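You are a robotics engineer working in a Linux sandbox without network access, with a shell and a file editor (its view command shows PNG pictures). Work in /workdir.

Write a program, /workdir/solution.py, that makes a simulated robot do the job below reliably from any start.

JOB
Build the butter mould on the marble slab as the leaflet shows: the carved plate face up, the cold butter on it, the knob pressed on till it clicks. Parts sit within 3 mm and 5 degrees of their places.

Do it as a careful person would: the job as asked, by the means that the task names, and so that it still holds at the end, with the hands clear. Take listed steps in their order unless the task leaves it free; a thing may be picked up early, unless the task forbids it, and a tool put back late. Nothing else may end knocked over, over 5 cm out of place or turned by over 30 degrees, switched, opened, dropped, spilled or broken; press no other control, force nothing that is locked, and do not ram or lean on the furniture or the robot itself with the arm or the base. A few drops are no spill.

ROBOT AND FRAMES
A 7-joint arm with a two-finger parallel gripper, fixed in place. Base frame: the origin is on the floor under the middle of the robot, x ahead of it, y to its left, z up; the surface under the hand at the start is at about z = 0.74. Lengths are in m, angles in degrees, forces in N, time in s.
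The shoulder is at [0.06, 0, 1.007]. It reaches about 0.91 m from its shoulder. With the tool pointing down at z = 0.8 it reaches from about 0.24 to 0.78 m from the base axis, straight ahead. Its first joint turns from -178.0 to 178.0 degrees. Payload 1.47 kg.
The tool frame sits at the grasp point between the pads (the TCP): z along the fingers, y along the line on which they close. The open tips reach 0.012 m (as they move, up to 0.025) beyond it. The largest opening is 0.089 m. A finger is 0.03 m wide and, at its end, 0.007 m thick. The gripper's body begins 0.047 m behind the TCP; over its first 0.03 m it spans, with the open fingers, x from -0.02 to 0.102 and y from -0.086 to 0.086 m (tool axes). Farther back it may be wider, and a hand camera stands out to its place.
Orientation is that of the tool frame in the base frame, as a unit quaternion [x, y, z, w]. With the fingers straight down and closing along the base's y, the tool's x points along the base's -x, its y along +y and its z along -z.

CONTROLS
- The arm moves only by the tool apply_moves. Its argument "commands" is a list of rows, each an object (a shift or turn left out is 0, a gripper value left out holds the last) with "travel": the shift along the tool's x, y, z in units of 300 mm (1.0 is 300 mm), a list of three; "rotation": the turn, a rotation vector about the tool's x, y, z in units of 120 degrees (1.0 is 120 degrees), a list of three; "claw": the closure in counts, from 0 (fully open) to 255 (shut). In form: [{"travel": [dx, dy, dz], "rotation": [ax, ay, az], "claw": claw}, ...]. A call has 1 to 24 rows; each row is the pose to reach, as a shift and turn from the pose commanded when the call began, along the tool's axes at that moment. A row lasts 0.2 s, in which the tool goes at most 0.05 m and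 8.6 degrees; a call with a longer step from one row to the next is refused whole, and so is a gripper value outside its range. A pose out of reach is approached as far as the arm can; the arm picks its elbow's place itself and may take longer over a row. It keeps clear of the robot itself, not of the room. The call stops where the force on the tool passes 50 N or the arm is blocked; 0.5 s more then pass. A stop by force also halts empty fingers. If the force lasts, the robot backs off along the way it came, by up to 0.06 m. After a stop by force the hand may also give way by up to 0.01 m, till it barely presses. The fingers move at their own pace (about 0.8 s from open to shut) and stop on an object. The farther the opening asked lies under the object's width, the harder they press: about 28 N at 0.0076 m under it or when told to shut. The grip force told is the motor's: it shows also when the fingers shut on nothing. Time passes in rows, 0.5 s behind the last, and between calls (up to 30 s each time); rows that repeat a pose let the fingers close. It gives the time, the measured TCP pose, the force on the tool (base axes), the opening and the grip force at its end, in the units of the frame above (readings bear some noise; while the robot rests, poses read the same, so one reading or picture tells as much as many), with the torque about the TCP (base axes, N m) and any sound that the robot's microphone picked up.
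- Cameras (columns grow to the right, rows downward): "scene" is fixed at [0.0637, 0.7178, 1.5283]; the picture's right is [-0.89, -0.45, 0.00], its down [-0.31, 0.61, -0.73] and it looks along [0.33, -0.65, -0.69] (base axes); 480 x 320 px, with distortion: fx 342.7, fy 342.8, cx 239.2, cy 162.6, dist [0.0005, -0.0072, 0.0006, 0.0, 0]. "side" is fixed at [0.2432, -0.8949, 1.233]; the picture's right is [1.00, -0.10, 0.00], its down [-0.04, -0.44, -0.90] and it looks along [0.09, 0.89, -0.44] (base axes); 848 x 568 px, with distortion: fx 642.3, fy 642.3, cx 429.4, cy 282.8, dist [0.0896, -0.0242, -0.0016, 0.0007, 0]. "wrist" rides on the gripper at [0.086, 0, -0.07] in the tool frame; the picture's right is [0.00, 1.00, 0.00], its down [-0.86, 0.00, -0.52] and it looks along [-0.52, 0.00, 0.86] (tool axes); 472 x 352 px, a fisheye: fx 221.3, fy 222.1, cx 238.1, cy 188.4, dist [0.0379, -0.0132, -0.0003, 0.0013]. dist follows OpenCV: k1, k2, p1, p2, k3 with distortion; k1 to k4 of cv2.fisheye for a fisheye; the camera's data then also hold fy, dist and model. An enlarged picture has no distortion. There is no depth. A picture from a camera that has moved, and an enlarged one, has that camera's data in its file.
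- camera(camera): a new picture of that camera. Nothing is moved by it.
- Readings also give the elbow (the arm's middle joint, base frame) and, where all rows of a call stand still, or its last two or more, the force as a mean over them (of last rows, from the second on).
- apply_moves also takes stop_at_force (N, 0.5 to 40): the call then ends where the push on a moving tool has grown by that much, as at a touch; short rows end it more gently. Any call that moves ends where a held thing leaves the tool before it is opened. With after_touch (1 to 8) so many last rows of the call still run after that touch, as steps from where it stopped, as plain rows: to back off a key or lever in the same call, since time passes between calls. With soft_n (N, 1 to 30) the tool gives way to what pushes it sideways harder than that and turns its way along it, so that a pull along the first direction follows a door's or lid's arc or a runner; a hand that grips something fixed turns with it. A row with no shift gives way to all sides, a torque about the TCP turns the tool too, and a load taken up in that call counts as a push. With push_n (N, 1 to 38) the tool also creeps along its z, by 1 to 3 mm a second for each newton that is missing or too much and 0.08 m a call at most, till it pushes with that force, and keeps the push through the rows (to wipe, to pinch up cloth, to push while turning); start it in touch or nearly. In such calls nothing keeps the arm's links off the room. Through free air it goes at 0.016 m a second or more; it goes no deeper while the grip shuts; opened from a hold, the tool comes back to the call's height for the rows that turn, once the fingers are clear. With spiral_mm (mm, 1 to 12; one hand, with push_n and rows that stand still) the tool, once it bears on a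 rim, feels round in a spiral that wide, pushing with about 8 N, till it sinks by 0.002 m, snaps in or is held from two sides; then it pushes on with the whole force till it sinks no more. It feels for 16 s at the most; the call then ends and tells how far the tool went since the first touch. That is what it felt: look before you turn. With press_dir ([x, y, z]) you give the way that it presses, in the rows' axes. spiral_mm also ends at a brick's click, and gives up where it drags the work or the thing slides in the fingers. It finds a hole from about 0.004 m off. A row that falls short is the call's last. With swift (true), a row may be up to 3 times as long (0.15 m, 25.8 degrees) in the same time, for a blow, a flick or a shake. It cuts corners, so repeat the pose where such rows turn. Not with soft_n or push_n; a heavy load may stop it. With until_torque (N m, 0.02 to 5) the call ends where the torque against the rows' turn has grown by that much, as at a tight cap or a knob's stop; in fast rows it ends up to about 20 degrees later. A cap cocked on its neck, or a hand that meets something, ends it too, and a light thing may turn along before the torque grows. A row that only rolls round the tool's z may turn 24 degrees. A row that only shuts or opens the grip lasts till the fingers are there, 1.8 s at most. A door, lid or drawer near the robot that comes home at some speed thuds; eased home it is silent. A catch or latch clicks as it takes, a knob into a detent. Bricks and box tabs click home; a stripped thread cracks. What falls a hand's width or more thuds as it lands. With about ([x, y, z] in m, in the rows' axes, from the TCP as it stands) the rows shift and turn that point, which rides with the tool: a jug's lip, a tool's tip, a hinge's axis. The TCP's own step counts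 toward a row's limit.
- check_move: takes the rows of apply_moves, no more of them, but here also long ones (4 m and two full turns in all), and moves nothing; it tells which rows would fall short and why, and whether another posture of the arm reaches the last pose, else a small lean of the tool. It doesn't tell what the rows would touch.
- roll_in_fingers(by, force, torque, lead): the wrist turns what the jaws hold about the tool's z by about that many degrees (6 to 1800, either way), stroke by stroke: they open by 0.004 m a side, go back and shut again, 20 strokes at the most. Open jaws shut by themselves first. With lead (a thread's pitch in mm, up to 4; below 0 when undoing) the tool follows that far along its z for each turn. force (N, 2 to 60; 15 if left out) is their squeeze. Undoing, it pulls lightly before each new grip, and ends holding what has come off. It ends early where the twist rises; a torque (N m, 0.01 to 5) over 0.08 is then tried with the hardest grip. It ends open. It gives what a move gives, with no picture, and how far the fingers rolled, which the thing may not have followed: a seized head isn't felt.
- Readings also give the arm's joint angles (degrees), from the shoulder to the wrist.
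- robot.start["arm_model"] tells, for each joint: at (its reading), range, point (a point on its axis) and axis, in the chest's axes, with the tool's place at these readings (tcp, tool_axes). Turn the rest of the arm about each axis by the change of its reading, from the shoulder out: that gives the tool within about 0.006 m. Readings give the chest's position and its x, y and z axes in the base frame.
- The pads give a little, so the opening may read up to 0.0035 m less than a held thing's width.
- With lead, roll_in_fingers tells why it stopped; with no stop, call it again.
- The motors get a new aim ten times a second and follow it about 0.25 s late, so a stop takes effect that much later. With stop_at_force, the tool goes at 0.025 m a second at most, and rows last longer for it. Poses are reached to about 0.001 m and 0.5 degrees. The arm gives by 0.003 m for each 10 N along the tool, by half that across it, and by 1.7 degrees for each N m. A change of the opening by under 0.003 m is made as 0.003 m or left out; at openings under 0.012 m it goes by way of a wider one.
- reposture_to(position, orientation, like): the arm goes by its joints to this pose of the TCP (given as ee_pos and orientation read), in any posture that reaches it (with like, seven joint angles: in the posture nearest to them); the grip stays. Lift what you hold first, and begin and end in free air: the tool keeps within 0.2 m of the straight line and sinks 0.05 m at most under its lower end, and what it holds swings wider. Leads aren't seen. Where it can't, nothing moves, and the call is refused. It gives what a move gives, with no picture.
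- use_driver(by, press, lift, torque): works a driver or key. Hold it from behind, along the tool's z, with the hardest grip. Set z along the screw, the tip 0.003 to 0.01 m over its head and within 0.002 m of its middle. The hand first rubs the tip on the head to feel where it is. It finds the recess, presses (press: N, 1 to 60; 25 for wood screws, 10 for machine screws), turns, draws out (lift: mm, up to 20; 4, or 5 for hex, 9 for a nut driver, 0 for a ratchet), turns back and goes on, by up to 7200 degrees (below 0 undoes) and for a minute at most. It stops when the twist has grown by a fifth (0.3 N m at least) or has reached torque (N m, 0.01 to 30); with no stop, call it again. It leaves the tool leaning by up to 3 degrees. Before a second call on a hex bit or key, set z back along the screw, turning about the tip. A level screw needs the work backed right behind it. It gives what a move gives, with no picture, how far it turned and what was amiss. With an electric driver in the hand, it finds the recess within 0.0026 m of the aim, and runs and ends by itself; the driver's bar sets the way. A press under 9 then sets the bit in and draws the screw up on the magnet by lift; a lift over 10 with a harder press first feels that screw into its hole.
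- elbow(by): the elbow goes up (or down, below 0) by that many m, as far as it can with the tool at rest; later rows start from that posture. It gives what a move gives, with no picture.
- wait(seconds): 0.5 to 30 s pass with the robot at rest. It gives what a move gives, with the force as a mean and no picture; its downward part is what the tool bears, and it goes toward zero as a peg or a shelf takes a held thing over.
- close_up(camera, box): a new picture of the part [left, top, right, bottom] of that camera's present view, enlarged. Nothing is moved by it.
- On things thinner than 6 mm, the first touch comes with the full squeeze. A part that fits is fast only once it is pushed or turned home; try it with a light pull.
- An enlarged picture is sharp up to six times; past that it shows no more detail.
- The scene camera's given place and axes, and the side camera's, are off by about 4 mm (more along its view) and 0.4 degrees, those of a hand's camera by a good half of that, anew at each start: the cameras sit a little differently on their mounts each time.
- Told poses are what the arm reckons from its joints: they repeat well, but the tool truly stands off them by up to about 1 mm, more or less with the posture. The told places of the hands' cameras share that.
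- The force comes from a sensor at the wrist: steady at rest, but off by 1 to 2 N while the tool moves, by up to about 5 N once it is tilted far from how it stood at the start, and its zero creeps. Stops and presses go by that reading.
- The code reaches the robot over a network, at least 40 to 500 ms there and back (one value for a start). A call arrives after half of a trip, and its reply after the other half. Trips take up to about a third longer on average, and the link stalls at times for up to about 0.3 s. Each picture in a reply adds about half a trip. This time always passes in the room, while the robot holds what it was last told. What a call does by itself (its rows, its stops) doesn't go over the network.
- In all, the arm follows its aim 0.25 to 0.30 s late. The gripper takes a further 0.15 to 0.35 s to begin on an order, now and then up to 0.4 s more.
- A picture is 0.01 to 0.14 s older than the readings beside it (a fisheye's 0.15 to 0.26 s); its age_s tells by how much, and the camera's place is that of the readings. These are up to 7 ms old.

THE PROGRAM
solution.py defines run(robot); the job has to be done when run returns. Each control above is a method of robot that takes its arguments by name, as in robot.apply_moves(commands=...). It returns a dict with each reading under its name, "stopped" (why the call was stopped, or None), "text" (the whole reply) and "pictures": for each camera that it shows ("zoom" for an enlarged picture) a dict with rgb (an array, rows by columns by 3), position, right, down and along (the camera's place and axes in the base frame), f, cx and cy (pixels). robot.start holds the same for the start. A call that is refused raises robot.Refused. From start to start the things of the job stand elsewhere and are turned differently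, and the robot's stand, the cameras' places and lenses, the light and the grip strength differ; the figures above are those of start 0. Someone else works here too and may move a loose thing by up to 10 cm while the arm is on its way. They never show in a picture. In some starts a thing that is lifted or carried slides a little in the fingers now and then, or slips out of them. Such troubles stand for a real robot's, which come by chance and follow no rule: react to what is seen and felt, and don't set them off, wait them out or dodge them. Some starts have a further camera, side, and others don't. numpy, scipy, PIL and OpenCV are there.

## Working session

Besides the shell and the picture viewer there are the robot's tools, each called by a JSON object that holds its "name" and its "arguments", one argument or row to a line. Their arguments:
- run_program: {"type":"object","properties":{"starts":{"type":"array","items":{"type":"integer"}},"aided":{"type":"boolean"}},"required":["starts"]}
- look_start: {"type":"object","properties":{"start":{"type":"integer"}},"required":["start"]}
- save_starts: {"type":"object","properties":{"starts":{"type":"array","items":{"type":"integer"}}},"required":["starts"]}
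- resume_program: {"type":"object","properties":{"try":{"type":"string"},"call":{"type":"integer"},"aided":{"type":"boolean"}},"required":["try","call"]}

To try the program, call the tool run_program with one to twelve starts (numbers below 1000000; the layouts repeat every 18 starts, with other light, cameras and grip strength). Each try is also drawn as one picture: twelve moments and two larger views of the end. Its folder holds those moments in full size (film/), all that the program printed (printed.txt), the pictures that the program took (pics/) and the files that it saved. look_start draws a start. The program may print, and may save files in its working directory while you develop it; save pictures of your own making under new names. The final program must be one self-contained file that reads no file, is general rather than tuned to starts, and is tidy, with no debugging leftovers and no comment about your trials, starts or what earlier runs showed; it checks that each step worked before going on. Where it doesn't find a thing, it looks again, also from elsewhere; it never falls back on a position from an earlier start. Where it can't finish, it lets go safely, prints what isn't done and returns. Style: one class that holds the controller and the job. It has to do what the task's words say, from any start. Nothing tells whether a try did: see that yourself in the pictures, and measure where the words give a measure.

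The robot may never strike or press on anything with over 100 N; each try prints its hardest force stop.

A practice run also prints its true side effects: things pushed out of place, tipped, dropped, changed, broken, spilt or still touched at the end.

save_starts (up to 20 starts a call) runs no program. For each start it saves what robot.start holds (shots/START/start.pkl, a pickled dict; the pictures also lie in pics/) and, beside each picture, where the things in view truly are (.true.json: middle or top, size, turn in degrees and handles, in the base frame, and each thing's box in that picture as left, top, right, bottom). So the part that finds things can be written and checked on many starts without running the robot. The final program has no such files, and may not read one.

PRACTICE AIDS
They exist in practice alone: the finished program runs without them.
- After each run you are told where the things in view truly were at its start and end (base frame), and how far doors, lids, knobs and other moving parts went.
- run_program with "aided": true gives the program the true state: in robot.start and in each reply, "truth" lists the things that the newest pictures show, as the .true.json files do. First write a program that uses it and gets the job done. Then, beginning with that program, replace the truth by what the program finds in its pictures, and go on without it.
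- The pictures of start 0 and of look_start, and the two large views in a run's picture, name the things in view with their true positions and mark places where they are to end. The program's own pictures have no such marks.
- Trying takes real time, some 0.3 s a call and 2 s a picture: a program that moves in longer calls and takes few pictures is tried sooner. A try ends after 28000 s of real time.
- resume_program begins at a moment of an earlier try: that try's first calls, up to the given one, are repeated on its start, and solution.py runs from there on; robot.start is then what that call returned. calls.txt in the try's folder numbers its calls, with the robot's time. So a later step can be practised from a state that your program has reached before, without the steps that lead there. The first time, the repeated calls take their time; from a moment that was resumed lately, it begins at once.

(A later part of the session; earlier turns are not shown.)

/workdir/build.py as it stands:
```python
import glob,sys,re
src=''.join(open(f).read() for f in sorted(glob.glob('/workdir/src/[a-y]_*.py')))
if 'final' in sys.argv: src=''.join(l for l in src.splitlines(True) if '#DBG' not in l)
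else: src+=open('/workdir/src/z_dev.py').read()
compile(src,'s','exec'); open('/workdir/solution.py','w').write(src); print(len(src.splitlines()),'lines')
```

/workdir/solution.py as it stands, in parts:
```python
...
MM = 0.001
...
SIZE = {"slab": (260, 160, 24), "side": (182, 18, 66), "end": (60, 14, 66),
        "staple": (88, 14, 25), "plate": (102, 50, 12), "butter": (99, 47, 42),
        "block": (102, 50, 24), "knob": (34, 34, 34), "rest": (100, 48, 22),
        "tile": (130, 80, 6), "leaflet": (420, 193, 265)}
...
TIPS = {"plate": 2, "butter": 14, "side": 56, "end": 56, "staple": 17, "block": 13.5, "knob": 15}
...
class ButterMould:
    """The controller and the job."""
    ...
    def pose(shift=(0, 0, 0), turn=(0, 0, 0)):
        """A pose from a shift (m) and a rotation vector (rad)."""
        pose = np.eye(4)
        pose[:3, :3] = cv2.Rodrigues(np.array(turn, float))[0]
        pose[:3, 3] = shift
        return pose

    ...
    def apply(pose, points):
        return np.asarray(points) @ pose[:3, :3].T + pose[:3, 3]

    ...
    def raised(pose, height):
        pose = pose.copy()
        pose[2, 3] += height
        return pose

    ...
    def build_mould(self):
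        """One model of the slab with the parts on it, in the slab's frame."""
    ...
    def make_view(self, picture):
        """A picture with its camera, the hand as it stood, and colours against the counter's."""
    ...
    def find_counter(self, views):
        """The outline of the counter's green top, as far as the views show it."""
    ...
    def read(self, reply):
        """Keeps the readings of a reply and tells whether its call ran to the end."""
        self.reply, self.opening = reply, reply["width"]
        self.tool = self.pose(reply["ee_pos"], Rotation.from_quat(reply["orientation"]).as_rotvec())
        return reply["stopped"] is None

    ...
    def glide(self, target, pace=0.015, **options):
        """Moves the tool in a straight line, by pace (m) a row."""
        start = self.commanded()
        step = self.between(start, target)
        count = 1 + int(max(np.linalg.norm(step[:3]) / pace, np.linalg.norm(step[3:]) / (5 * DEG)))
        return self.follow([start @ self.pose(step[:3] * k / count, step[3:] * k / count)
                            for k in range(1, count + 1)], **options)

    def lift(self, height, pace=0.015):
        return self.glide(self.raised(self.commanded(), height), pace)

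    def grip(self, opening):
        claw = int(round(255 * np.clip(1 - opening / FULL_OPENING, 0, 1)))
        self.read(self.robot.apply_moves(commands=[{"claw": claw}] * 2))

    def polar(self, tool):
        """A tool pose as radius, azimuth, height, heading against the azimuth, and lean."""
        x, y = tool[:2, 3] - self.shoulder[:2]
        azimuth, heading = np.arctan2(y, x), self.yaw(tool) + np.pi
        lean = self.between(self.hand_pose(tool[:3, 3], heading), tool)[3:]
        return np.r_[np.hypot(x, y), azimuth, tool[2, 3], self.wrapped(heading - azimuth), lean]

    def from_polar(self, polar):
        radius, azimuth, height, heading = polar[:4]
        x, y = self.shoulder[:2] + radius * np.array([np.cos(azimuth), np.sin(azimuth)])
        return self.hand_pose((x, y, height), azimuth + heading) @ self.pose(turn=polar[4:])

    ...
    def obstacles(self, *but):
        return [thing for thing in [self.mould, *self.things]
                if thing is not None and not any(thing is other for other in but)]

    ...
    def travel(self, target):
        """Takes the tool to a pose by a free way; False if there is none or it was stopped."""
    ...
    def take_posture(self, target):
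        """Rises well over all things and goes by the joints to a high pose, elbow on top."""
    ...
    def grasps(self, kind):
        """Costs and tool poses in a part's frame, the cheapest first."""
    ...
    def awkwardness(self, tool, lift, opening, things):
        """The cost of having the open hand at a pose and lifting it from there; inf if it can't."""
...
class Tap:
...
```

View /workdir/runs/012_start2/film.png

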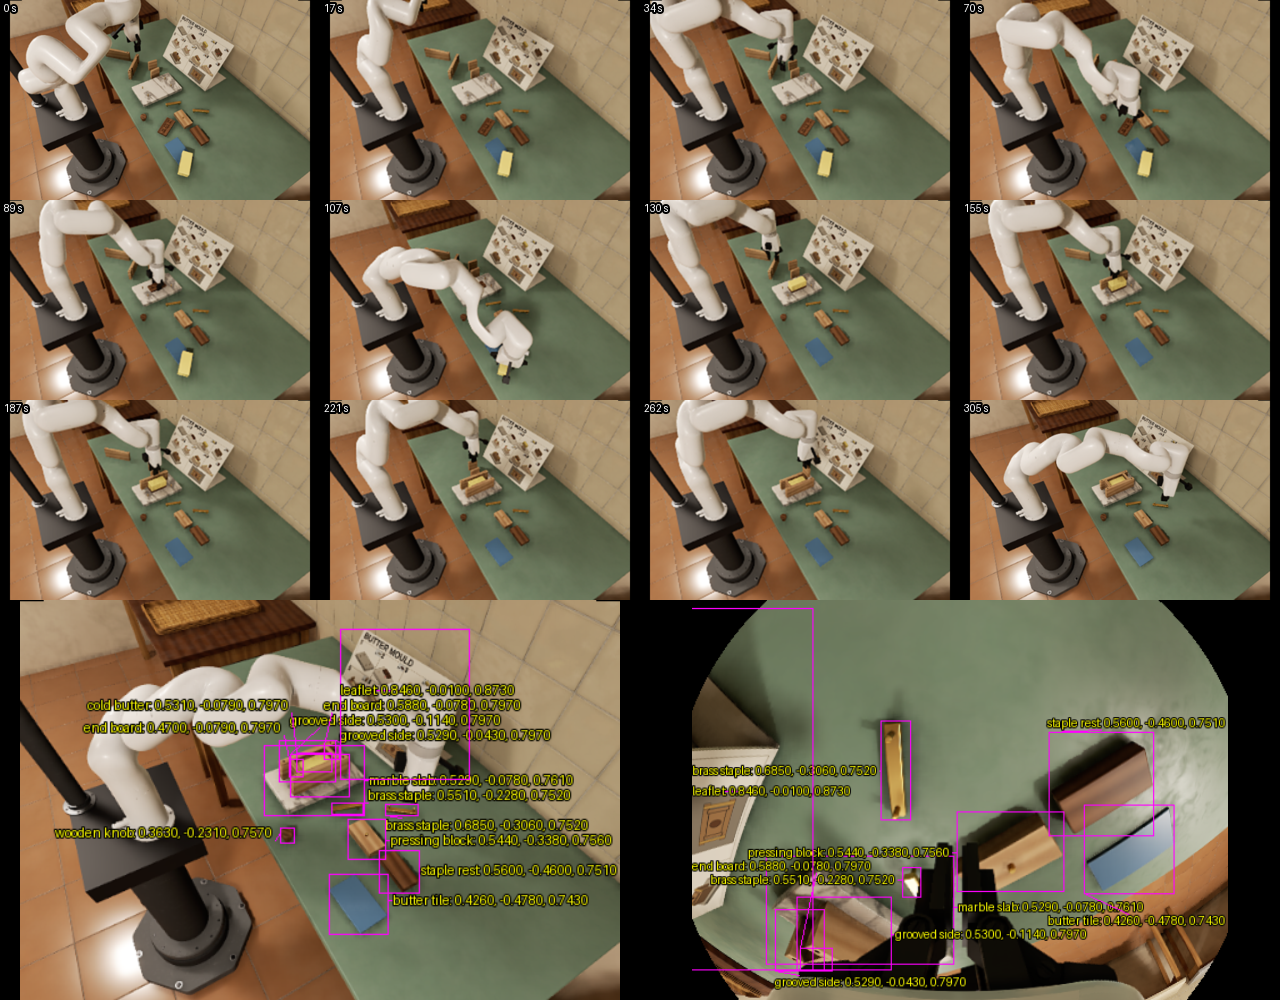

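View /workdir/v/a.png

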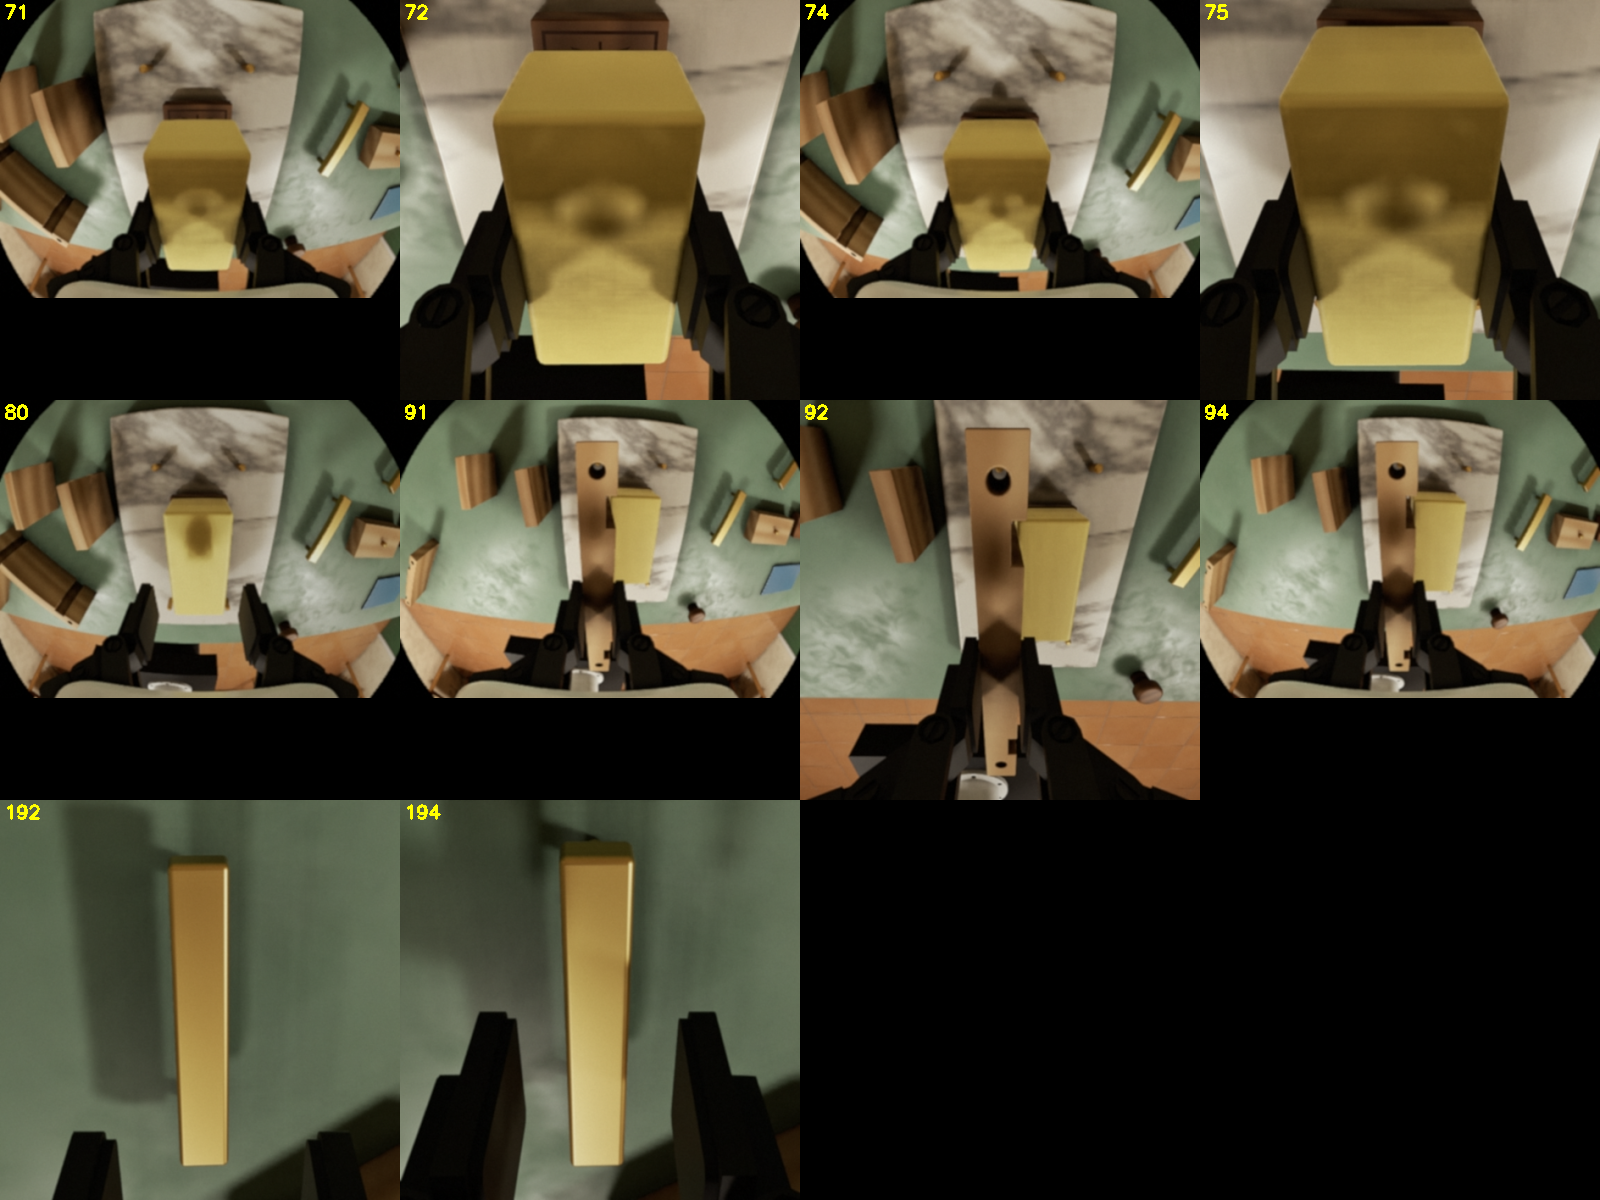

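```bash
cd /workdir; cat > exp1.py <<'E'
NAME={'marble slab':'slab','grooved side':'side','end board':'end','brass staple':'staple','carved plate':'plate','cold butter':'butter','pressing block':'block','wooden knob':'knob','leaflet':'leaflet','butter tile':'tile','staple rest':'rest'}
def run(robot):
    tap=Tap(robot); b=ButterMould(tap); out=open('log.txt','w')
    def tp(t):
        k=NAME[t['name']]; yaw=t['yaw']+(90 if k in('end','staple') else 0)
        return SimpleNamespace(kind=k,t=t,pose=b.pose([*t['centre'][:2],t['centre'][2]-t['size'][2]/2],[0,0,np.radians(yaw)]))
    try:
        b.counter=b.find_counter([b.make_view(p) for p in robot.start['pictures'].values()])
        az=b.polar([tp(t) for t in robot.start['truth'] if 'slab' in t['name']][0].pose)[1]
        b.take_posture(b.from_polar([.3,az,1.1,0,0,0,0]))
        T=[tp(t) for t in tap.camera(camera='wrist')['truth']]
        for t in robot.start['truth']:
            if not any(np.linalg.norm(np.array(t['centre'])-x.t['centre'])<.01 for x in T): T.append(tp(t))
        b.things=T; b.build_mould(); seen={}
        def now(part,p):
            c=[tp(t) for t in b.reply.get('truth',[]) if NAME[t['name']]==part.kind]
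            return min(c,key=lambda x:np.linalg.norm(x.pose[:3,3]-p)) if c else None
        for part in [t for k in('plate','butter','side','end','staple','block','knob') for t in T if t.kind==k]:
            k=part.kind; deep=seen.get(k,0); seen[k]=1
            if k=='butter' and part.t['tilt']>5: continue
            if k=='staple' and part.t['tilt']>2: continue
            old=TIPS[k]
            if deep: TIPS[k]={'side':35,'end':35,'staple':3}[k]
            w=SIZE[k][1]*MM; G=None
            for cost,g in b.grasps(k):
                if cost<1.1 and b.awkwardness(part.pose@g,.09,w+.014,b.obstacles(part))<3: G=g; break
            TIPS[k]=old
            if G is None: continue
            b.grip(w+.014)
            if not b.travel(b.raised(part.pose@G,.07)): continue
            b.reply={**b.reply,'truth':tap.camera(camera='wrist')['truth']}
            n=now(part,part.pose[:3,3])
            if n is None: continue
            d=(n.pose-part.pose)[:3,3]
            if np.abs(d).max()>.003: print('  MOVED',k,(d*1000).round(),round(n.t['yaw']-part.t['yaw']),'t',b.reply['t'],file=out); part.pose=n.pose; b.glide(b.raised(part.pose@G,.07))
            if not b.glide(part.pose@G,.01,stop_at_force=5): print('  touch',k,file=out); b.lift(.08); continue
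            b.grip(w-(.003 if k=='butter' else .01))
            n=now(part,part.pose[:3,3]); cen=lambda n:np.array(n.t['centre'])
            rel0=b.apply(np.linalg.inv(b.tool),cen(n)); line=f"{k:6s} deep={deep} t={b.reply['t']:.0f} F={b.reply['finger_force']:.0f}"
            base=b.tool; P=b.polar(b.raised(base,.09)); Q=P.copy(); Q[0]-=.03; Q[1]+=.1; lost=False
            for name,tg,pace in(('l20',b.raised(base,.02),.005),('l90',b.from_polar(P),.015),('out',b.from_polar(Q),.008),('back',b.from_polar(P),.008),('d20',b.raised(base,.02),.015),('d1',b.raised(base,.001),.005)):
                ok=b.glide(tg,pace); n=now(part,b.tool[:3,3]); rel=b.apply(np.linalg.inv(b.tool),cen(n))
                if np.abs(rel-rel0).max()>.0017 or not ok: line+=f" | {name} {((rel-rel0)*1000).round()} tilt {n.t['tilt']}"; rel0=rel
                if not ok:
                    line+=f" STOP {b.reply['stopped'][8:40]} h={(b.tool-base)[2,3]*1000:.0f} w={b.reply['width']}"
                    b.read(tap.wait(seconds=2)); n=now(part,b.tool[:3,3]); line+=f" -> {((cen(n)-part.t['centre'])*1000).round()} tilt {n.t['tilt']}"
                    if b.opening<w-.005: lost=True; part.pose=n.pose; break
            print(line,file=out,flush=True)
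            b.grip(w+.014); b.lift(.07)
    except Exception:
        print(traceback.format_exc(),file=out)
    out.close(); pickle.dump(tap.calls, open("tap.pkl", "wb"))
E
python3 build.py; cat exp1.py >> solution.py
```

```text
1190 lines
```

{"name": "run_program", "arguments": {
  "starts": [2,54,55,56,57,58,59,60],
  "aided": true
}}

```text
start 2: the program ran to its end; ended at 226 s after 122 calls; force stops 0; side effects: none; picture: runs/013_start2/film.png
truly, at the start (base frame, m): marble slab middle [0.529, -0.078, 0.761], turned 1.0 degrees; grooved side middle [0.486, 0.152, 0.773], turned 48.0 degrees; end board middle [0.599, 0.105, 0.773], turned -93.0 degrees; brass staple middle [0.551, -0.228, 0.752], turned 72.0 degrees; grooved side middle [0.439, 0.324, 0.773], turned 134.0 degrees; end board middle [0.575, 0.029, 0.773], turned -85.0 degrees; brass staple middle [0.654, -0.346, 0.752], turned -125.0 degrees; carved plate middle [0.445, -0.333, 0.746], turned 30.0 degrees; cold butter middle [0.411, -0.55, 0.766], turned 46.0 degrees; pressing block middle [0.544, -0.338, 0.756], turned -89.0 degrees; wooden knob middle [0.363, -0.231, 0.757], turned 168.0 degrees; leaflet middle [0.846, -0.01, 0.873], turned -83.0 degrees
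truly, at the end (base frame, m): marble slab middle [0.529, -0.078, 0.761], turned 1.0 degrees; grooved side middle [0.486, 0.152, 0.773], turned 48.0 degrees; end board middle [0.599, 0.106, 0.773], turned -93.0 degrees; brass staple middle [0.552, -0.227, 0.752], turned 72.0 degrees; grooved side middle [0.44, 0.325, 0.773], turned 134.0 degrees; end board middle [0.574, 0.03, 0.773], turned -85.0 degrees; brass staple middle [0.654, -0.346, 0.752], turned -125.0 degrees; carved plate middle [0.445, -0.332, 0.746], turned 30.0 degrees; cold butter middle [0.411, -0.55, 0.766], turned 46.0 degrees; pressing block middle [0.544, -0.338, 0.756], turned -89.0 degrees; wooden knob middle [0.363, -0.231, 0.757], turned 168.0 degrees; butter tile middle [0.426, -0.478, 0.743], turned -87.0 degrees; staple rest middle [0.56, -0.46, 0.751], turned -90.0 degrees

start 54: the program ran to its end; ended at 234 s after 121 calls; force stops 0; side effects: none; picture: runs/013_start54/film.png
truly, at the start (base frame, m): marble slab middle [0.471, 0.11, 0.761], turned 80.0 degrees; grooved side middle [0.311, 0.238, 0.773], turned 108.0 degrees; end board middle [0.624, 0.295, 0.773], turned -79.0 degrees; brass staple middle [0.555, -0.272, 0.752], turned -127.0 degrees; grooved side middle [0.519, 0.47, 0.773], turned 9.0 degrees; end board middle [0.543, 0.371, 0.773], turned -54.0 degrees; brass staple middle [0.287, -0.132, 0.752], turned -89.0 degrees; carved plate middle [0.505, -0.133, 0.746], turned 128.0 degrees; cold butter middle [0.342, -0.405, 0.765], turned 58.0 degrees; pressing block middle [0.304, 0.046, 0.756], turned -73.0 degrees; wooden knob middle [0.279, -0.06, 0.757], turned -127.0 degrees; staple rest middle [0.46, -0.26, 0.751], turned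 -90.0 degrees; butter tile middle [0.335, -0.32, 0.743], turned -86.0 degrees; leaflet middle [0.708, 0.039, 0.873], turned -84.0 degrees
truly, at the end (base frame, m): marble slab middle [0.471, 0.11, 0.761], turned 80.0 degrees; grooved side middle [0.311, 0.238, 0.773], turned 108.0 degrees; end board middle [0.624, 0.295, 0.773], turned -79.0 degrees; brass staple middle [0.555, -0.262, 0.752], turned -126.0 degrees; grooved side middle [0.519, 0.47, 0.773], turned 10.0 degrees; end board middle [0.544, 0.371, 0.773], turned -54.0 degrees; brass staple middle [0.286, -0.132, 0.752], turned -89.0 degrees; carved plate middle [0.505, -0.133, 0.746], turned 128.0 degrees; cold butter middle [0.342, -0.405, 0.765], turned 58.0 degrees; pressing block middle [0.323, -0.019, 0.756], turned -68.0 degrees; wooden knob middle [0.279, -0.06, 0.757], turned -127.0 degrees; butter tile middle [0.335, -0.32, 0.743], turned -86.0 degrees; staple rest middle [0.46, -0.26, 0.751], turned -90.0 degrees; leaflet middle [0.708, 0.039, 0.873], turned -84.0 degrees

start 55: the program ran to its end; ended at 277 s after 139 calls; force stops 0; side effects: none; picture: runs/013_start55/film.png
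truly, at the start (base frame, m): marble slab middle [0.253, 0.358, 0.761], turned 126.0 degrees; grooved side middle [0.009, 0.518, 0.773], turned -60.0 degrees; end board middle [0.118, 0.72, 0.773], turned -6.0 degrees; brass staple middle [0.41, 0.435, 0.752], turned 176.0 degrees; grooved side middle [0.231, 0.617, 0.773], turned -137.0 degrees; end board middle [0.089, 0.644, 0.773], turned -58.0 degrees; brass staple middle [0.661, 0.308, 0.752], turned 57.0 degrees; carved plate middle [0.382, 0.118, 0.746], turned 142.0 degrees; cold butter middle [0.553, 0.098, 0.767], turned -150.0 degrees; pressing block middle [0.34, 0.573, 0.756], turned 114.0 degrees; wooden knob middle [0.512, 0.388, 0.757], turned -157.0 degrees
truly, at the end (base frame, m): marble slab middle [0.253, 0.358, 0.761], turned 126.0 degrees; grooved side middle [0.009, 0.518, 0.773], turned -60.0 degrees; end board middle [0.118, 0.72, 0.773], turned -6.0 degrees; brass staple middle [0.41, 0.435, 0.752], turned 176.0 degrees; grooved side middle [0.231, 0.617, 0.773], turned -137.0 degrees; end board middle [0.089, 0.643, 0.773], turned -58.0 degrees; brass staple middle [0.661, 0.308, 0.752], turned 57.0 degrees; carved plate middle [0.382, 0.118, 0.746], turned 142.0 degrees; cold butter middle [0.554, 0.098, 0.767], turned -150.0 degrees; pressing block middle [0.34, 0.576, 0.756], turned 116.0 degrees; wooden knob middle [0.512, 0.388, 0.757], turned -157.0 degrees; staple rest middle [0.58, 0.212, 0.751], turned -45.0 degrees; butter tile middle [0.53, 0.124, 0.743], turned -56.0 degrees; leaflet middle [0.437, 0.715, 0.873], turned -45.0 degrees

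start 56: the program ran to its end; ended at 270 s after 122 calls; force stops 0; side effects: none; picture: runs/013_start56/film.png
truly, at the start (base frame, m): marble slab middle [0.529, -0.078, 0.761], turned 1.0 degrees; grooved side middle [0.486, 0.152, 0.773], turned 48.0 degrees; end board middle [0.599, 0.105, 0.773], turned -93.0 degrees; brass staple middle [0.551, -0.228, 0.752], turned 72.0 degrees; grooved side middle [0.439, 0.324, 0.773], turned 134.0 degrees; end board middle [0.575, 0.029, 0.773], turned -85.0 degrees; brass staple middle [0.654, -0.346, 0.752], turned -125.0 degrees; carved plate middle [0.445, -0.333, 0.746], turned 30.0 degrees; cold butter middle [0.411, -0.55, 0.766], turned 46.0 degrees; pressing block middle [0.544, -0.338, 0.756], turned -89.0 degrees; wooden knob middle [0.363, -0.231, 0.757], turned 168.0 degrees; leaflet middle [0.846, -0.01, 0.873], turned -83.0 degrees
truly, at the end (base frame, m): marble slab middle [0.529, -0.078, 0.761], turned 1.0 degrees; grooved side middle [0.486, 0.151, 0.773], turned 48.0 degrees; end board middle [0.599, 0.105, 0.773], turned -93.0 degrees; brass staple middle [0.551, -0.229, 0.752], turned 72.0 degrees; grooved side middle [0.439, 0.324, 0.773], turned 134.0 degrees; end board middle [0.575, 0.029, 0.773], turned -85.0 degrees; brass staple middle [0.654, -0.347, 0.752], turned -125.0 degrees; carved plate middle [0.445, -0.333, 0.746], turned 30.0 degrees; cold butter middle [0.411, -0.55, 0.766], turned 46.0 degrees; pressing block middle [0.544, -0.339, 0.756], turned -89.0 degrees; wooden knob middle [0.363, -0.232, 0.757], turned 168.0 degrees; butter tile middle [0.426, -0.478, 0.743], turned -87.0 degrees; staple rest middle [0.56, -0.46, 0.751], turned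 -90.0 degrees

start 57: the program ran to its end; ended at 266 s after 124 calls; force stops 0; side effects: none; picture: runs/013_start57/film.png
truly, at the start (base frame, m): marble slab middle [0.446, 0.06, 0.761], turned 176.0 degrees; grooved side middle [0.332, 0.28, 0.773], turned 81.0 degrees; end board middle [0.563, 0.309, 0.773], turned -70.0 degrees; brass staple middle [0.411, -0.171, 0.752], turned -59.0 degrees; grooved side middle [0.577, 0.403, 0.773], turned 175.0 degrees; end board middle [0.458, 0.203, 0.773], turned -70.0 degrees; brass staple middle [0.343, -0.388, 0.756], turned -105.0 degrees; carved plate middle [0.31, -0.125, 0.746], turned 89.0 degrees; cold butter middle [0.669, -0.318, 0.761], turned 86.0 degrees; pressing block middle [0.538, -0.347, 0.756], turned 101.0 degrees; wooden knob middle [0.278, -0.237, 0.757], turned 69.0 degrees; leaflet middle [0.768, 0.017, 0.873], turned -77.0 degrees
truly, at the end (base frame, m): marble slab middle [0.446, 0.06, 0.761], turned 176.0 degrees; grooved side middle [0.332, 0.28, 0.773], turned 81.0 degrees; end board middle [0.563, 0.309, 0.773], turned -70.0 degrees; brass staple middle [0.411, -0.172, 0.752], turned -59.0 degrees; grooved side middle [0.577, 0.403, 0.773], turned 175.0 degrees; end board middle [0.458, 0.203, 0.773], turned -70.0 degrees; brass staple middle [0.343, -0.388, 0.756], turned -105.0 degrees; carved plate middle [0.31, -0.126, 0.746], turned 89.0 degrees; cold butter middle [0.669, -0.318, 0.761], turned 86.0 degrees; pressing block middle [0.538, -0.346, 0.756], turned 101.0 degrees; wooden knob middle [0.279, -0.237, 0.757], turned 69.0 degrees; butter tile middle [0.358, -0.404, 0.743], turned -93.0 degrees; staple rest middle [0.46, -0.36,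 0.751], turned -90.0 degrees

start 58: the program ran to its end; ended at 269 s after 120 calls; force stops 0; side effects: none; picture: runs/013_start58/film.png
truly, at the start (base frame, m): marble slab middle [0.463, 0.092, 0.761], turned -16.0 degrees; grooved side middle [0.426, 0.353, 0.773], turned -86.0 degrees; end board middle [0.63, 0.251, 0.773], turned -61.0 degrees; brass staple middle [0.642, -0.114, 0.752], turned -3.0 degrees; grooved side middle [0.338, 0.326, 0.773], turned -107.0 degrees; end board middle [0.51, 0.297, 0.773], turned -102.0 degrees; brass staple middle [0.552, -0.426, 0.752], turned -61.0 degrees; carved plate middle [0.393, -0.115, 0.746], turned -62.0 degrees; cold butter middle [0.3, -0.355, 0.765], turned 92.0 degrees; pressing block middle [0.517, -0.16, 0.756], turned -40.0 degrees; wooden knob middle [0.687, -0.345, 0.757], turned 109.0 degrees; leaflet middle [0.791, -0.035, 0.873], turned -89.0 degrees
truly, at the end (base frame, m): marble slab middle [0.463, 0.092, 0.761], turned -16.0 degrees; grooved side middle [0.412, 0.357, 0.773], turned -84.0 degrees; end board middle [0.631, 0.252, 0.773], turned -61.0 degrees; brass staple middle [0.642, -0.114, 0.752], turned -3.0 degrees; grooved side middle [0.339, 0.328, 0.773], turned -107.0 degrees; end board middle [0.509, 0.298, 0.773], turned -102.0 degrees; brass staple middle [0.553, -0.427, 0.752], turned -61.0 degrees; carved plate middle [0.394, -0.115, 0.746], turned -62.0 degrees; cold butter middle [0.3, -0.355, 0.765], turned 92.0 degrees; pressing block middle [0.518, -0.16, 0.756], turned -40.0 degrees; wooden knob middle [0.687, -0.345, 0.757], turned 109.0 degrees; staple rest middle [0.51, -0.31, 0.751], turned -90.0 degrees; leaflet middle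 [0.791, -0.035, 0.873], turned -89.0 degrees; butter tile middle [0.352, -0.315, 0.743], turned -86.0 degrees

start 59: the program ran to its end; ended at 227 s after 105 calls; force stops 0; side effects: none; picture: runs/013_start59/film.png
truly, at the start (base frame, m): marble slab middle [0.55, 0.002, 0.761], turned -111.0 degrees; grooved side middle [0.367, 0.014, 0.773], turned 97.0 degrees; end board middle [0.589, 0.299, 0.773], turned -83.0 degrees; brass staple middle [0.473, -0.49, 0.756], turned -175.0 degrees; grooved side middle [0.431, 0.216, 0.773], turned 20.0 degrees; end board middle [0.591, 0.194, 0.773], turned -101.0 degrees; brass staple middle [0.676, -0.298, 0.752], turned 99.0 degrees; carved plate middle [0.477, -0.278, 0.746], turned 41.0 degrees; cold butter middle [0.351, -0.453, 0.761], turned 88.0 degrees; pressing block middle [0.756, -0.376, 0.756], turned -178.0 degrees; wooden knob middle [0.607, -0.202, 0.757], turned -143.0 degrees; butter tile middle [0.452, -0.441, 0.743], turned -81.0 degrees; staple rest middle [0.56, -0.41, 0.751], turned -90.0 degrees
truly, at the end (base frame, m): marble slab middle [0.55, 0.002, 0.761], turned -111.0 degrees; grooved side middle [0.368, 0.014, 0.773], turned 97.0 degrees; end board middle [0.59, 0.3, 0.773], turned -83.0 degrees; brass staple middle [0.473, -0.49, 0.756], turned -175.0 degrees; grooved side middle [0.431, 0.216, 0.773], turned 20.0 degrees; end board middle [0.591, 0.194, 0.773], turned -101.0 degrees; brass staple middle [0.677, -0.298, 0.752], turned 99.0 degrees; carved plate middle [0.477, -0.277, 0.746], turned 41.0 degrees; cold butter middle [0.352, -0.452, 0.761], turned 88.0 degrees; pressing block middle [0.756, -0.376, 0.756], turned -178.0 degrees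; wooden knob middle [0.605, -0.195, 0.757], turned -159.0 degrees; staple rest middle [0.56, -0.41, 0.751], turned -90.0 degrees; leaflet middle [0.871, -0.103, 0.873], turned -86.0 degrees; butter tile middle [0.452, -0.441, 0.743], turned -81.0 degrees

start 60: the program ran to its end; ended at 264 s after 125 calls; force stops 0; side effects: none; picture: runs/013_start60/film.png
truly, at the start (base frame, m): marble slab middle [0.514, -0.004, 0.761], turned 90.0 degrees; grooved side middle [0.547, 0.339, 0.773], turned 180.0 degrees; end board middle [0.475, 0.24, 0.773], turned -111.0 degrees; brass staple middle [0.344, -0.207, 0.752], turned 105.0 degrees; grooved side middle [0.342, 0.189, 0.773], turned 103.0 degrees; end board middle [0.467, 0.187, 0.773], turned -93.0 degrees; brass staple middle [0.637, -0.311, 0.752], turned 113.0 degrees; carved plate middle [0.525, -0.252, 0.746], turned -178.0 degrees; cold butter middle [0.35, -0.38, 0.766], turned 173.0 degrees; pressing block middle [0.36, -0.048, 0.756], turned -131.0 degrees; wooden knob middle [0.66, -0.14, 0.757], turned -30.0 degrees; butter tile middle [0.403, -0.369, 0.743], turned -103.0 degrees; staple rest middle [0.51, -0.41, 0.751], turned -90.0 degrees
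truly, at the end (base frame, m): marble slab middle [0.514, -0.004, 0.761], turned 90.0 degrees; grooved side middle [0.547, 0.34, 0.773], turned 180.0 degrees; end board middle [0.475, 0.24, 0.773], turned -111.0 degrees; brass staple middle [0.344, -0.207, 0.752], turned 105.0 degrees; grooved side middle [0.341, 0.189, 0.773], turned 103.0 degrees; end board middle [0.467, 0.188, 0.773], turned -93.0 degrees; brass staple middle [0.637, -0.31, 0.752], turned 113.0 degrees; carved plate middle [0.525, -0.251, 0.746], turned -178.0 degrees; cold butter middle [0.35, -0.38, 0.766], turned 173.0 degrees; pressing block middle [0.36, -0.048, 0.756], turned -131.0 degrees; wooden knob middle [0.661, -0.139, 0.757], turned -30.0 degrees; leaflet middle [0.825, -0.074, 0.873], turned -95.0 degrees; staple rest middle [0.51, -0.41, 0.751], turned -90.0 degrees; butter tile middle [0.403, -0.369, 0.743], turned -103.0 degrees
```

```bash
cd /workdir; for d in runs/013_*; do echo $d; cut -c1-260 $d/log.txt; done
```

```text
runs/013_start2
plate  deep=0 t=15 F=25
side   deep=0 t=40 F=26
side   deep=1 t=64 F=28
end    deep=0 t=90 F=23
end    deep=1 t=113 F=25
staple deep=0 t=136 F=26
staple deep=1 t=159 F=28
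block  deep=0 t=184 F=27
knob   deep=0 t=212 F=27
runs/013_start54
plate  deep=0 t=17 F=24
butter deep=0 t=44 F=5
side   deep=0 t=72 F=24
side   deep=1 t=98 F=27
end    deep=1 t=122 F=22
staple deep=0 t=151 F=26 | out [ 9. 11. 90.] tilt 1 STOP in row 4: the held thing left th h=90 w=0.0038 -> [ 0. 10.  0.] tilt 0
staple deep=1 t=171 F=23
block  deep=0 t=195 F=0 | l20 [ 0.  0. 20.] tilt 0 | l90 [-0. -0. 70.] tilt 0 | out [ 27. -19.  -1.] tilt 0 | back [-27.  20.  -0.] tilt 0 | d20 [ -1.  -0. -69.] tilt 0 | d1 [  0.   0. -19.] tilt 0
knob   deep=0 t=220 F=22
runs/013_start55
plate  deep=0 t=16 F=26
butter deep=0 t=47 F=3 | l20 [-0. -1.  4.] tilt 0
side   deep=0 t=75 F=25
side   deep=1 t=107 F=28
end    deep=0 t=135 F=23
end    deep=1 t=160 F=24
staple deep=0 t=186 F=26
staple deep=1 t=216 F=28
block  deep=0 t=242 F=26 | l90 [ 2.  0. 89.] tilt 0 STOP in row 6: the held thing left th h=89 w=0.04 -> [0. 3. 0.] tilt 0
knob   deep=0 t=262 F=23
runs/013_start56
plate  deep=0 t=18 F=26
side   deep=0 t=48 F=26
side   deep=1 t=77 F=28
end    deep=0 t=109 F=24
end    deep=1 t=136 F=24
staple deep=0 t=164 F=26
staple deep=1 t=191 F=28
block  deep=0 t=221 F=26
knob   deep=0 t=253 F=27
runs/013_start57
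plate  deep=0 t=19 F=24
butter deep=0 t=46 F=4
side   deep=0 t=78 F=24
side   deep=1 t=106 F=27
end    deep=0 t=138 F=22
end    deep=1 t=164 F=23
staple deep=0 t=193 F=26
block  deep=0 t=221 F=25
knob   deep=0 t=250 F=26
runs/013_start58
plate  deep=0 t=17 F=25 | back [-0.  1.  6.] tilt 0
side   deep=0 t=47 F=26 | out [  4. -12.  90.] tilt 0 STOP in row 4: the held thing left th h=90 w=0.0079 -> [-14.   4.   0.] tilt 0
side   deep=1 t=70 F=26 | d1 [1. 1. 9.] tilt 0
end    deep=0 t=101 F=28
end    deep=1 t=129 F=25
staple deep=0 t=159 F=26
staple deep=1 t=187 F=29
block  deep=0 t=218 F=26
knob   deep=0 t=250 F=28
runs/013_start59
plate  deep=0 t=17 F=25
butter deep=0 t=44 F=5
side   deep=0 t=74 F=28 | l90 [ 0. -0.  4.] tilt 0
side   deep=1 t=102 F=28
end    deep=0 t=129 F=23 | l90 [ 1. -1. 65.] tilt 0 STOP in row 4: the held thing left th h=65 w=0.0049 -> [1. 1. 0.] tilt 0
end    deep=1 t=148 F=26
staple deep=1 t=180 F=25
knob   deep=0 t=208 F=23 | d20 [-5.  1. 18.] tilt 13 STOP in row 6: the held thing left th h=20 w=0.0239 -> [2. 3. 2.] tilt 12
runs/013_start60
plate  deep=0 t=20 F=25
side   deep=0 t=59 F=26
side   deep=1 t=86 F=28
end    deep=0 t=114 F=24
end    deep=1 t=138 F=24
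staple deep=0 t=168 F=26
staple deep=1 t=192 F=28
block  deep=0 t=220 F=26
knob   deep=0 t=247 F=27
```

```bash
cd /workdir; sed -e "s/if deep: TIPS\[k\]={'side':35,'end':35,'staple':3}\[k\]/deep=1; TIPS[k]={'side':35,'end':35,'staple':2,'block':2,'knob':3,'plate':1.5,'butter':6}[k]/" -e "s/for part in \[t for k in('plate','butter','side','end','staple','block','knob') for t in T if t.kind==k\]/for part in [t for k in('side','end','staple','block','knob','plate','butter')*2 for t in T if t.kind==k]/" exp1.py > exp2.py; sed -i "s/            print(line,file=out,flush=True)/            print(line,file=out,flush=True) if '|' in line else print(k[:2],end=' ',file=out)/" exp2.py; sed -i "s/if n is None: continue/if n is None or n.t['tilt']>8: continue/; s/np.abs(d).max()>.003/np.abs(d).max()>.003 or abs(n.t['yaw']-part.t['yaw'])>3/" exp2.py; python3 build.py; cat exp2.py >> solution.py
```

```text
1190 lines
```

{"name": "run_program", "arguments": {
  "starts": [2,54,55,58,59],
  "aided": true
}}

```text
start 2: the program ran to its end; ended at 447 s after 239 calls; force stops 0; side effects: none; picture: runs/014_start2/film.png
truly, at the start (base frame, m): marble slab middle [0.529, -0.078, 0.761], turned 1.0 degrees; grooved side middle [0.486, 0.152, 0.773], turned 48.0 degrees; end board middle [0.599, 0.105, 0.773], turned -93.0 degrees; brass staple middle [0.551, -0.228, 0.752], turned 72.0 degrees; grooved side middle [0.439, 0.324, 0.773], turned 134.0 degrees; end board middle [0.575, 0.029, 0.773], turned -85.0 degrees; brass staple middle [0.654, -0.346, 0.752], turned -125.0 degrees; carved plate middle [0.445, -0.333, 0.746], turned 30.0 degrees; cold butter middle [0.411, -0.55, 0.766], turned 46.0 degrees; pressing block middle [0.544,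 -0.338, 0.756], turned -89.0 degrees; wooden knob middle [0.363, -0.231, 0.757], turned 168.0 degrees; leaflet middle [0.846, -0.01, 0.873], turned -83.0 degrees
truly, at the end (base frame, m): marble slab middle [0.529, -0.078, 0.761], turned 1.0 degrees; grooved side middle [0.486, 0.152, 0.773], turned 48.0 degrees; end board middle [0.6, 0.104, 0.773], turned -93.0 degrees; brass staple middle [0.551, -0.228, 0.752], turned 72.0 degrees; grooved side middle [0.414, 0.33, 0.773], turned 137.0 degrees; end board middle [0.575, 0.029, 0.773], turned -85.0 degrees; brass staple middle [0.655, -0.348, 0.752], turned -125.0 degrees; carved plate middle [0.444, -0.333, 0.746], turned 30.0 degrees; cold butter middle [0.411, -0.55, 0.766], turned 46.0 degrees; pressing block middle [0.544, -0.338, 0.756], turned -89.0 degrees; wooden knob middle [0.363, -0.231, 0.757], turned 168.0 degrees; butter tile middle [0.426, -0.478, 0.743], turned -87.0 degrees; staple rest middle [0.56, -0.46, 0.751], turned -90.0 degrees

start 54: the program ran to its end; ended at 475 s after 238 calls; force stops 0; side effects: none; picture: runs/014_start54/film.png
truly, at the start (base frame, m): marble slab middle [0.471, 0.11, 0.761], turned 80.0 degrees; grooved side middle [0.311, 0.238, 0.773], turned 108.0 degrees; end board middle [0.624, 0.295, 0.773], turned -79.0 degrees; brass staple middle [0.555, -0.272, 0.752], turned -127.0 degrees; grooved side middle [0.519, 0.47, 0.773], turned 9.0 degrees; end board middle [0.543, 0.371, 0.773], turned -54.0 degrees; brass staple middle [0.287, -0.132, 0.752], turned -89.0 degrees; carved plate middle [0.505, -0.133, 0.746], turned 128.0 degrees; cold butter middle [0.342, -0.405, 0.765], turned 58.0 degrees; pressing block middle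 [0.304, 0.046, 0.756], turned -73.0 degrees; wooden knob middle [0.279, -0.06, 0.757], turned -127.0 degrees; staple rest middle [0.46, -0.26, 0.751], turned -90.0 degrees; butter tile middle [0.335, -0.32, 0.743], turned -86.0 degrees; leaflet middle [0.708, 0.039, 0.873], turned -84.0 degrees
truly, at the end (base frame, m): marble slab middle [0.471, 0.11, 0.761], turned 80.0 degrees; grooved side middle [0.315, 0.24, 0.773], turned 108.0 degrees; end board middle [0.624, 0.295, 0.773], turned -79.0 degrees; brass staple middle [0.554, -0.272, 0.752], turned -127.0 degrees; grooved side middle [0.52, 0.469, 0.773], turned 9.0 degrees; end board middle [0.542, 0.371, 0.773], turned -54.0 degrees; brass staple middle [0.246, -0.14, 0.747], turned -70.0 degrees; carved plate middle [0.504, -0.133, 0.746], turned 128.0 degrees; cold butter middle [0.342, -0.406, 0.765], turned 57.0 degrees; pressing block middle [0.304, 0.047, 0.756], turned -73.0 degrees; wooden knob middle [0.334, -0.053, 0.757], turned 22.0 degrees; butter tile middle [0.335, -0.32, 0.743], turned -86.0 degrees; staple rest middle [0.46, -0.26, 0.751], turned -90.0 degrees

start 55: the program ran to its end; ended at 440 s after 220 calls; force stops 0; side effects: none; picture: runs/014_start55/film.png
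truly, at the start (base frame, m): marble slab middle [0.253, 0.358, 0.761], turned 126.0 degrees; grooved side middle [0.009, 0.518, 0.773], turned -60.0 degrees; end board middle [0.118, 0.72, 0.773], turned -6.0 degrees; brass staple middle [0.41, 0.435, 0.752], turned 176.0 degrees; grooved side middle [0.231, 0.617, 0.773], turned -137.0 degrees; end board middle [0.089, 0.644, 0.773], turned -58.0 degrees; brass staple middle [0.661, 0.308, 0.752], turned 57.0 degrees; carved plate middle [0.382, 0.118, 0.746], turned 142.0 degrees; cold butter middle [0.553, 0.098, 0.767], turned -150.0 degrees; pressing block middle [0.34, 0.573, 0.756], turned 114.0 degrees; wooden knob middle [0.512, 0.388, 0.757], turned -157.0 degrees
truly, at the end (base frame, m): marble slab middle [0.253, 0.358, 0.761], turned 126.0 degrees; grooved side middle [0.049, 0.541, 0.749], turned -61.0 degrees; end board middle [0.118, 0.72, 0.773], turned -6.0 degrees; brass staple middle [0.523, 0.419, 0.747], turned 150.0 degrees; grooved side middle [0.246, 0.608, 0.749], turned -133.0 degrees; end board middle [0.089, 0.643, 0.773], turned -58.0 degrees; brass staple middle [0.66, 0.307, 0.752], turned 57.0 degrees; carved plate middle [0.381, 0.118, 0.746], turned 142.0 degrees; cold butter middle [0.553, 0.098, 0.767], turned -150.0 degrees; pressing block middle [0.342, 0.571, 0.756], turned 114.0 degrees; wooden knob middle [0.556, 0.382, 0.757], turned -176.0 degrees; staple rest middle [0.58, 0.212, 0.751], turned -45.0 degrees; butter tile middle [0.53, 0.124, 0.743], turned -57.0 degrees; leaflet middle [0.437, 0.715, 0.873], turned -45.0 degrees

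start 58: the program ran to its end; ended at 519 s after 228 calls; force stops 0; side effects: none; picture: runs/014_start58/film.png
truly, at the start (base frame, m): marble slab middle [0.463, 0.092, 0.761], turned -16.0 degrees; grooved side middle [0.426, 0.353, 0.773], turned -86.0 degrees; end board middle [0.63, 0.251, 0.773], turned -61.0 degrees; brass staple middle [0.642, -0.114, 0.752], turned -3.0 degrees; grooved side middle [0.338, 0.326, 0.773], turned -107.0 degrees; end board middle [0.51, 0.297, 0.773], turned -102.0 degrees; brass staple middle [0.552, -0.426, 0.752], turned -61.0 degrees; carved plate middle [0.393, -0.115, 0.746], turned -62.0 degrees; cold butter middle [0.3, -0.355, 0.765], turned 92.0 degrees; pressing block middle [0.517, -0.16, 0.756], turned -40.0 degrees; wooden knob middle [0.687, -0.345, 0.757], turned 109.0 degrees; leaflet middle [0.791, -0.035, 0.873], turned -89.0 degrees
truly, at the end (base frame, m): marble slab middle [0.463, 0.092, 0.761], turned -16.0 degrees; grooved side middle [0.426, 0.354, 0.773], turned -86.0 degrees; end board middle [0.603, 0.273, 0.773], turned -58.0 degrees; brass staple middle [0.61, -0.061, 0.752], turned 127.0 degrees; grooved side middle [0.342, 0.332, 0.773], turned -107.0 degrees; end board middle [0.511, 0.298, 0.773], turned -102.0 degrees; brass staple middle [0.552, -0.426, 0.752], turned -61.0 degrees; carved plate middle [0.394, -0.114, 0.746], turned -62.0 degrees; cold butter middle [0.3, -0.355, 0.765], turned 92.0 degrees; pressing block middle [0.518, -0.16, 0.756], turned -40.0 degrees; wooden knob middle [0.687, -0.344, 0.757], turned 110.0 degrees; butter tile middle [0.352, -0.315, 0.743], turned -86.0 degrees; staple rest middle [0.51, -0.31, 0.751], turned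 -90.0 degrees; leaflet middle [0.791, -0.035, 0.873], turned -89.0 degrees

start 59: the program ran to its end; ended at 475 s after 215 calls; force stops 0; side effects: bm butter broken; picture: runs/014_start59/film.png
truly, at the start (base frame, m): marble slab middle [0.55, 0.002, 0.761], turned -111.0 degrees; grooved side middle [0.367, 0.014, 0.773], turned 97.0 degrees; end board middle [0.589, 0.299, 0.773], turned -83.0 degrees; brass staple middle [0.473, -0.49, 0.756], turned -175.0 degrees; grooved side middle [0.431, 0.216, 0.773], turned 20.0 degrees; end board middle [0.591, 0.194, 0.773], turned -101.0 degrees; brass staple middle [0.676, -0.298, 0.752], turned 99.0 degrees; carved plate middle [0.477, -0.278, 0.746], turned 41.0 degrees; cold butter middle [0.351, -0.453, 0.761], turned 88.0 degrees; pressing block middle [0.756, -0.376, 0.756], turned -178.0 degrees; wooden knob middle [0.607, -0.202, 0.757], turned -143.0 degrees; butter tile middle [0.452, -0.441, 0.743], turned -81.0 degrees; staple rest middle [0.56, -0.41, 0.751], turned -90.0 degrees
truly, at the end (base frame, m): marble slab middle [0.55, 0.002, 0.761], turned -111.0 degrees; grooved side middle [0.367, 0.015, 0.773], turned 97.0 degrees; end board middle [0.536, 0.334, 0.773], turned -77.0 degrees; brass staple middle [0.473, -0.49, 0.756], turned -175.0 degrees; grooved side middle [0.432, 0.217, 0.773], turned 20.0 degrees; end board middle [0.59, 0.195, 0.773], turned -101.0 degrees; brass staple middle [0.677, -0.297, 0.752], turned 99.0 degrees; carved plate middle [0.477, -0.277, 0.746], turned 41.0 degrees; cold butter middle [0.335, -0.454, 0.759], turned 88.0 degrees; pressing block middle [0.756, -0.376, 0.756], turned -178.0 degrees; wooden knob middle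 [0.607, -0.202, 0.757], turned -143.0 degrees; butter tile middle [0.452, -0.441, 0.743], turned -81.0 degrees; staple rest middle [0.56, -0.41, 0.751], turned -90.0 degrees
```

```bash
cd /workdir; for d in runs/014_*; do echo; echo $d; cut -c1-300 $d/log.txt; done
```

```text
runs/014_start2
si side   deep=1 t=39 F=24 | out [-14.   6.  90.] tilt 0 STOP in row 6: the held thing left th h=90 w=0.0088 -> [-25.   6.   0.] tilt 0
end    deep=1 t=62 F=25 | l90 [ 0.  0. 90.] tilt 0 STOP in row 6: the held thing left th h=90 w=0.0037 -> [1. 0. 0.] tilt 0
en st st bl kn pl si si en en st staple deep=1 t=350 F=25 | l20 [-0.  0. 13.] tilt 1
bl kn pl 

runs/014_start54
si si en st st block  deep=1 t=144 F=25 | back [-1. -0.  4.] tilt 0
kn pl bu side   deep=1 t=257 F=24 | d20 [-0. -0. 21.] tilt 0 | d1 [ -1.  -0. -10.] tilt 0
si en st staple deep=1 t=362 F=25 | l90 [-41.   7.  96.] tilt 90 STOP in row 6: the held thing left th h=90 w=0.0038 -> [-41.  -8.  -5.] tilt 90
bl knob   deep=1 t=407 F=26 | l90 [-48. -40.  80.] tilt 165 STOP in row 6: the held thing left th h=90 w=0.0241 -> [55.  7.  0.] tilt 180
pl bu 

runs/014_start55
side   deep=1 t=16 F=26 | l90 [ -0. -46. 102.] tilt 90 STOP in row 5: the held thing left th h=78 w=0.0079 -> [ 40.  23. -24.] tilt 90
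side   deep=1 t=42 F=26 | l90 [ -5. -17.  99.] tilt 90 STOP in row 5: the held thing left th h=75 w=0.0084 -> [ 15.  -9. -24.] tilt 90
en end    deep=1 t=88 F=25 | back [1. 1. 5.] tilt 0
st st bl kn plate  deep=1 t=225 F=26 | l20 [ 0. -1. 17.] tilt 0 STOP in row 5: the held thing left th h=17 w=0.0396 -> [-1.  0.  0.] tilt 0
bu en en staple deep=1 t=352 F=25 | l90 [ 14. -58.  80.] tilt 80 | out [ -7. -57.  15.] tilt 90 STOP in row 1: the held thing left th h=90 w=0.004 -> [113. -16.  -5.] tilt 90
st bl   MOVED knob [44. -6.  0.] -19 t 429.5
  touch knob

runs/014_start58
si side   deep=1 t=46 F=24 | l90 [-5. -2. 74.] tilt 0 STOP in row 4: the held thing left th h=74 w=0.0088 -> [4. 3. 0.] tilt 0
end    deep=1 t=70 F=26 | back [ -4. -14.  90.] tilt 0 STOP in row 7: the held thing left th h=90 w=0.0036 -> [-27.  22.   0.] tilt 0
end    deep=1 t=96 F=26 | back [-1. -0.  4.] tilt 0
staple deep=1 t=126 F=25 | back [ 42. -36.  94.] tilt 165 STOP in row 9: the held thing left th h=90 w=0.004 -> [-32.  53.   0.] tilt 180
st bl kn pl si side   deep=1 t=309 F=24 | l90 [-2.  1. 90.] tilt 0 STOP in row 6: the held thing left th h=90 w=0.0088 -> [4. 6. 0.] tilt 0
en en st block  deep=1 t=434 F=26 | d1 [ 0. -0.  2.] tilt 0
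kn pl 

runs/014_start59
si si end    deep=1 t=72 F=28 | out [-0. -0.  6.] tilt 0
en staple deep=1 t=130 F=25 | back [-0.  1.  4.] tilt 0
kn pl bu si si end    deep=1 t=306 F=28 | out [ 3.  1. 90.] tilt 0 STOP in row 10: the held thing left t h=90 w=0.0027 -> [-53.  35.   0.] tilt 0
en st kn pl butter deep=1 t=453 F=1 | l20 [ 0. -0. 13.] tilt 1 | l90 [-1. -3. 77.] tilt 0 | out [-52. -29.   0.] tilt 0 | back [52. 29. -1.] tilt 0 | d20 [  1.   2. -61.] tilt 0 | d1 [ -2.  -8. -27.] tilt 0 STOP in row 7: the held thing left th h=-0 w=0.0471 -> [-5. -1. -2.] tilt 0
```

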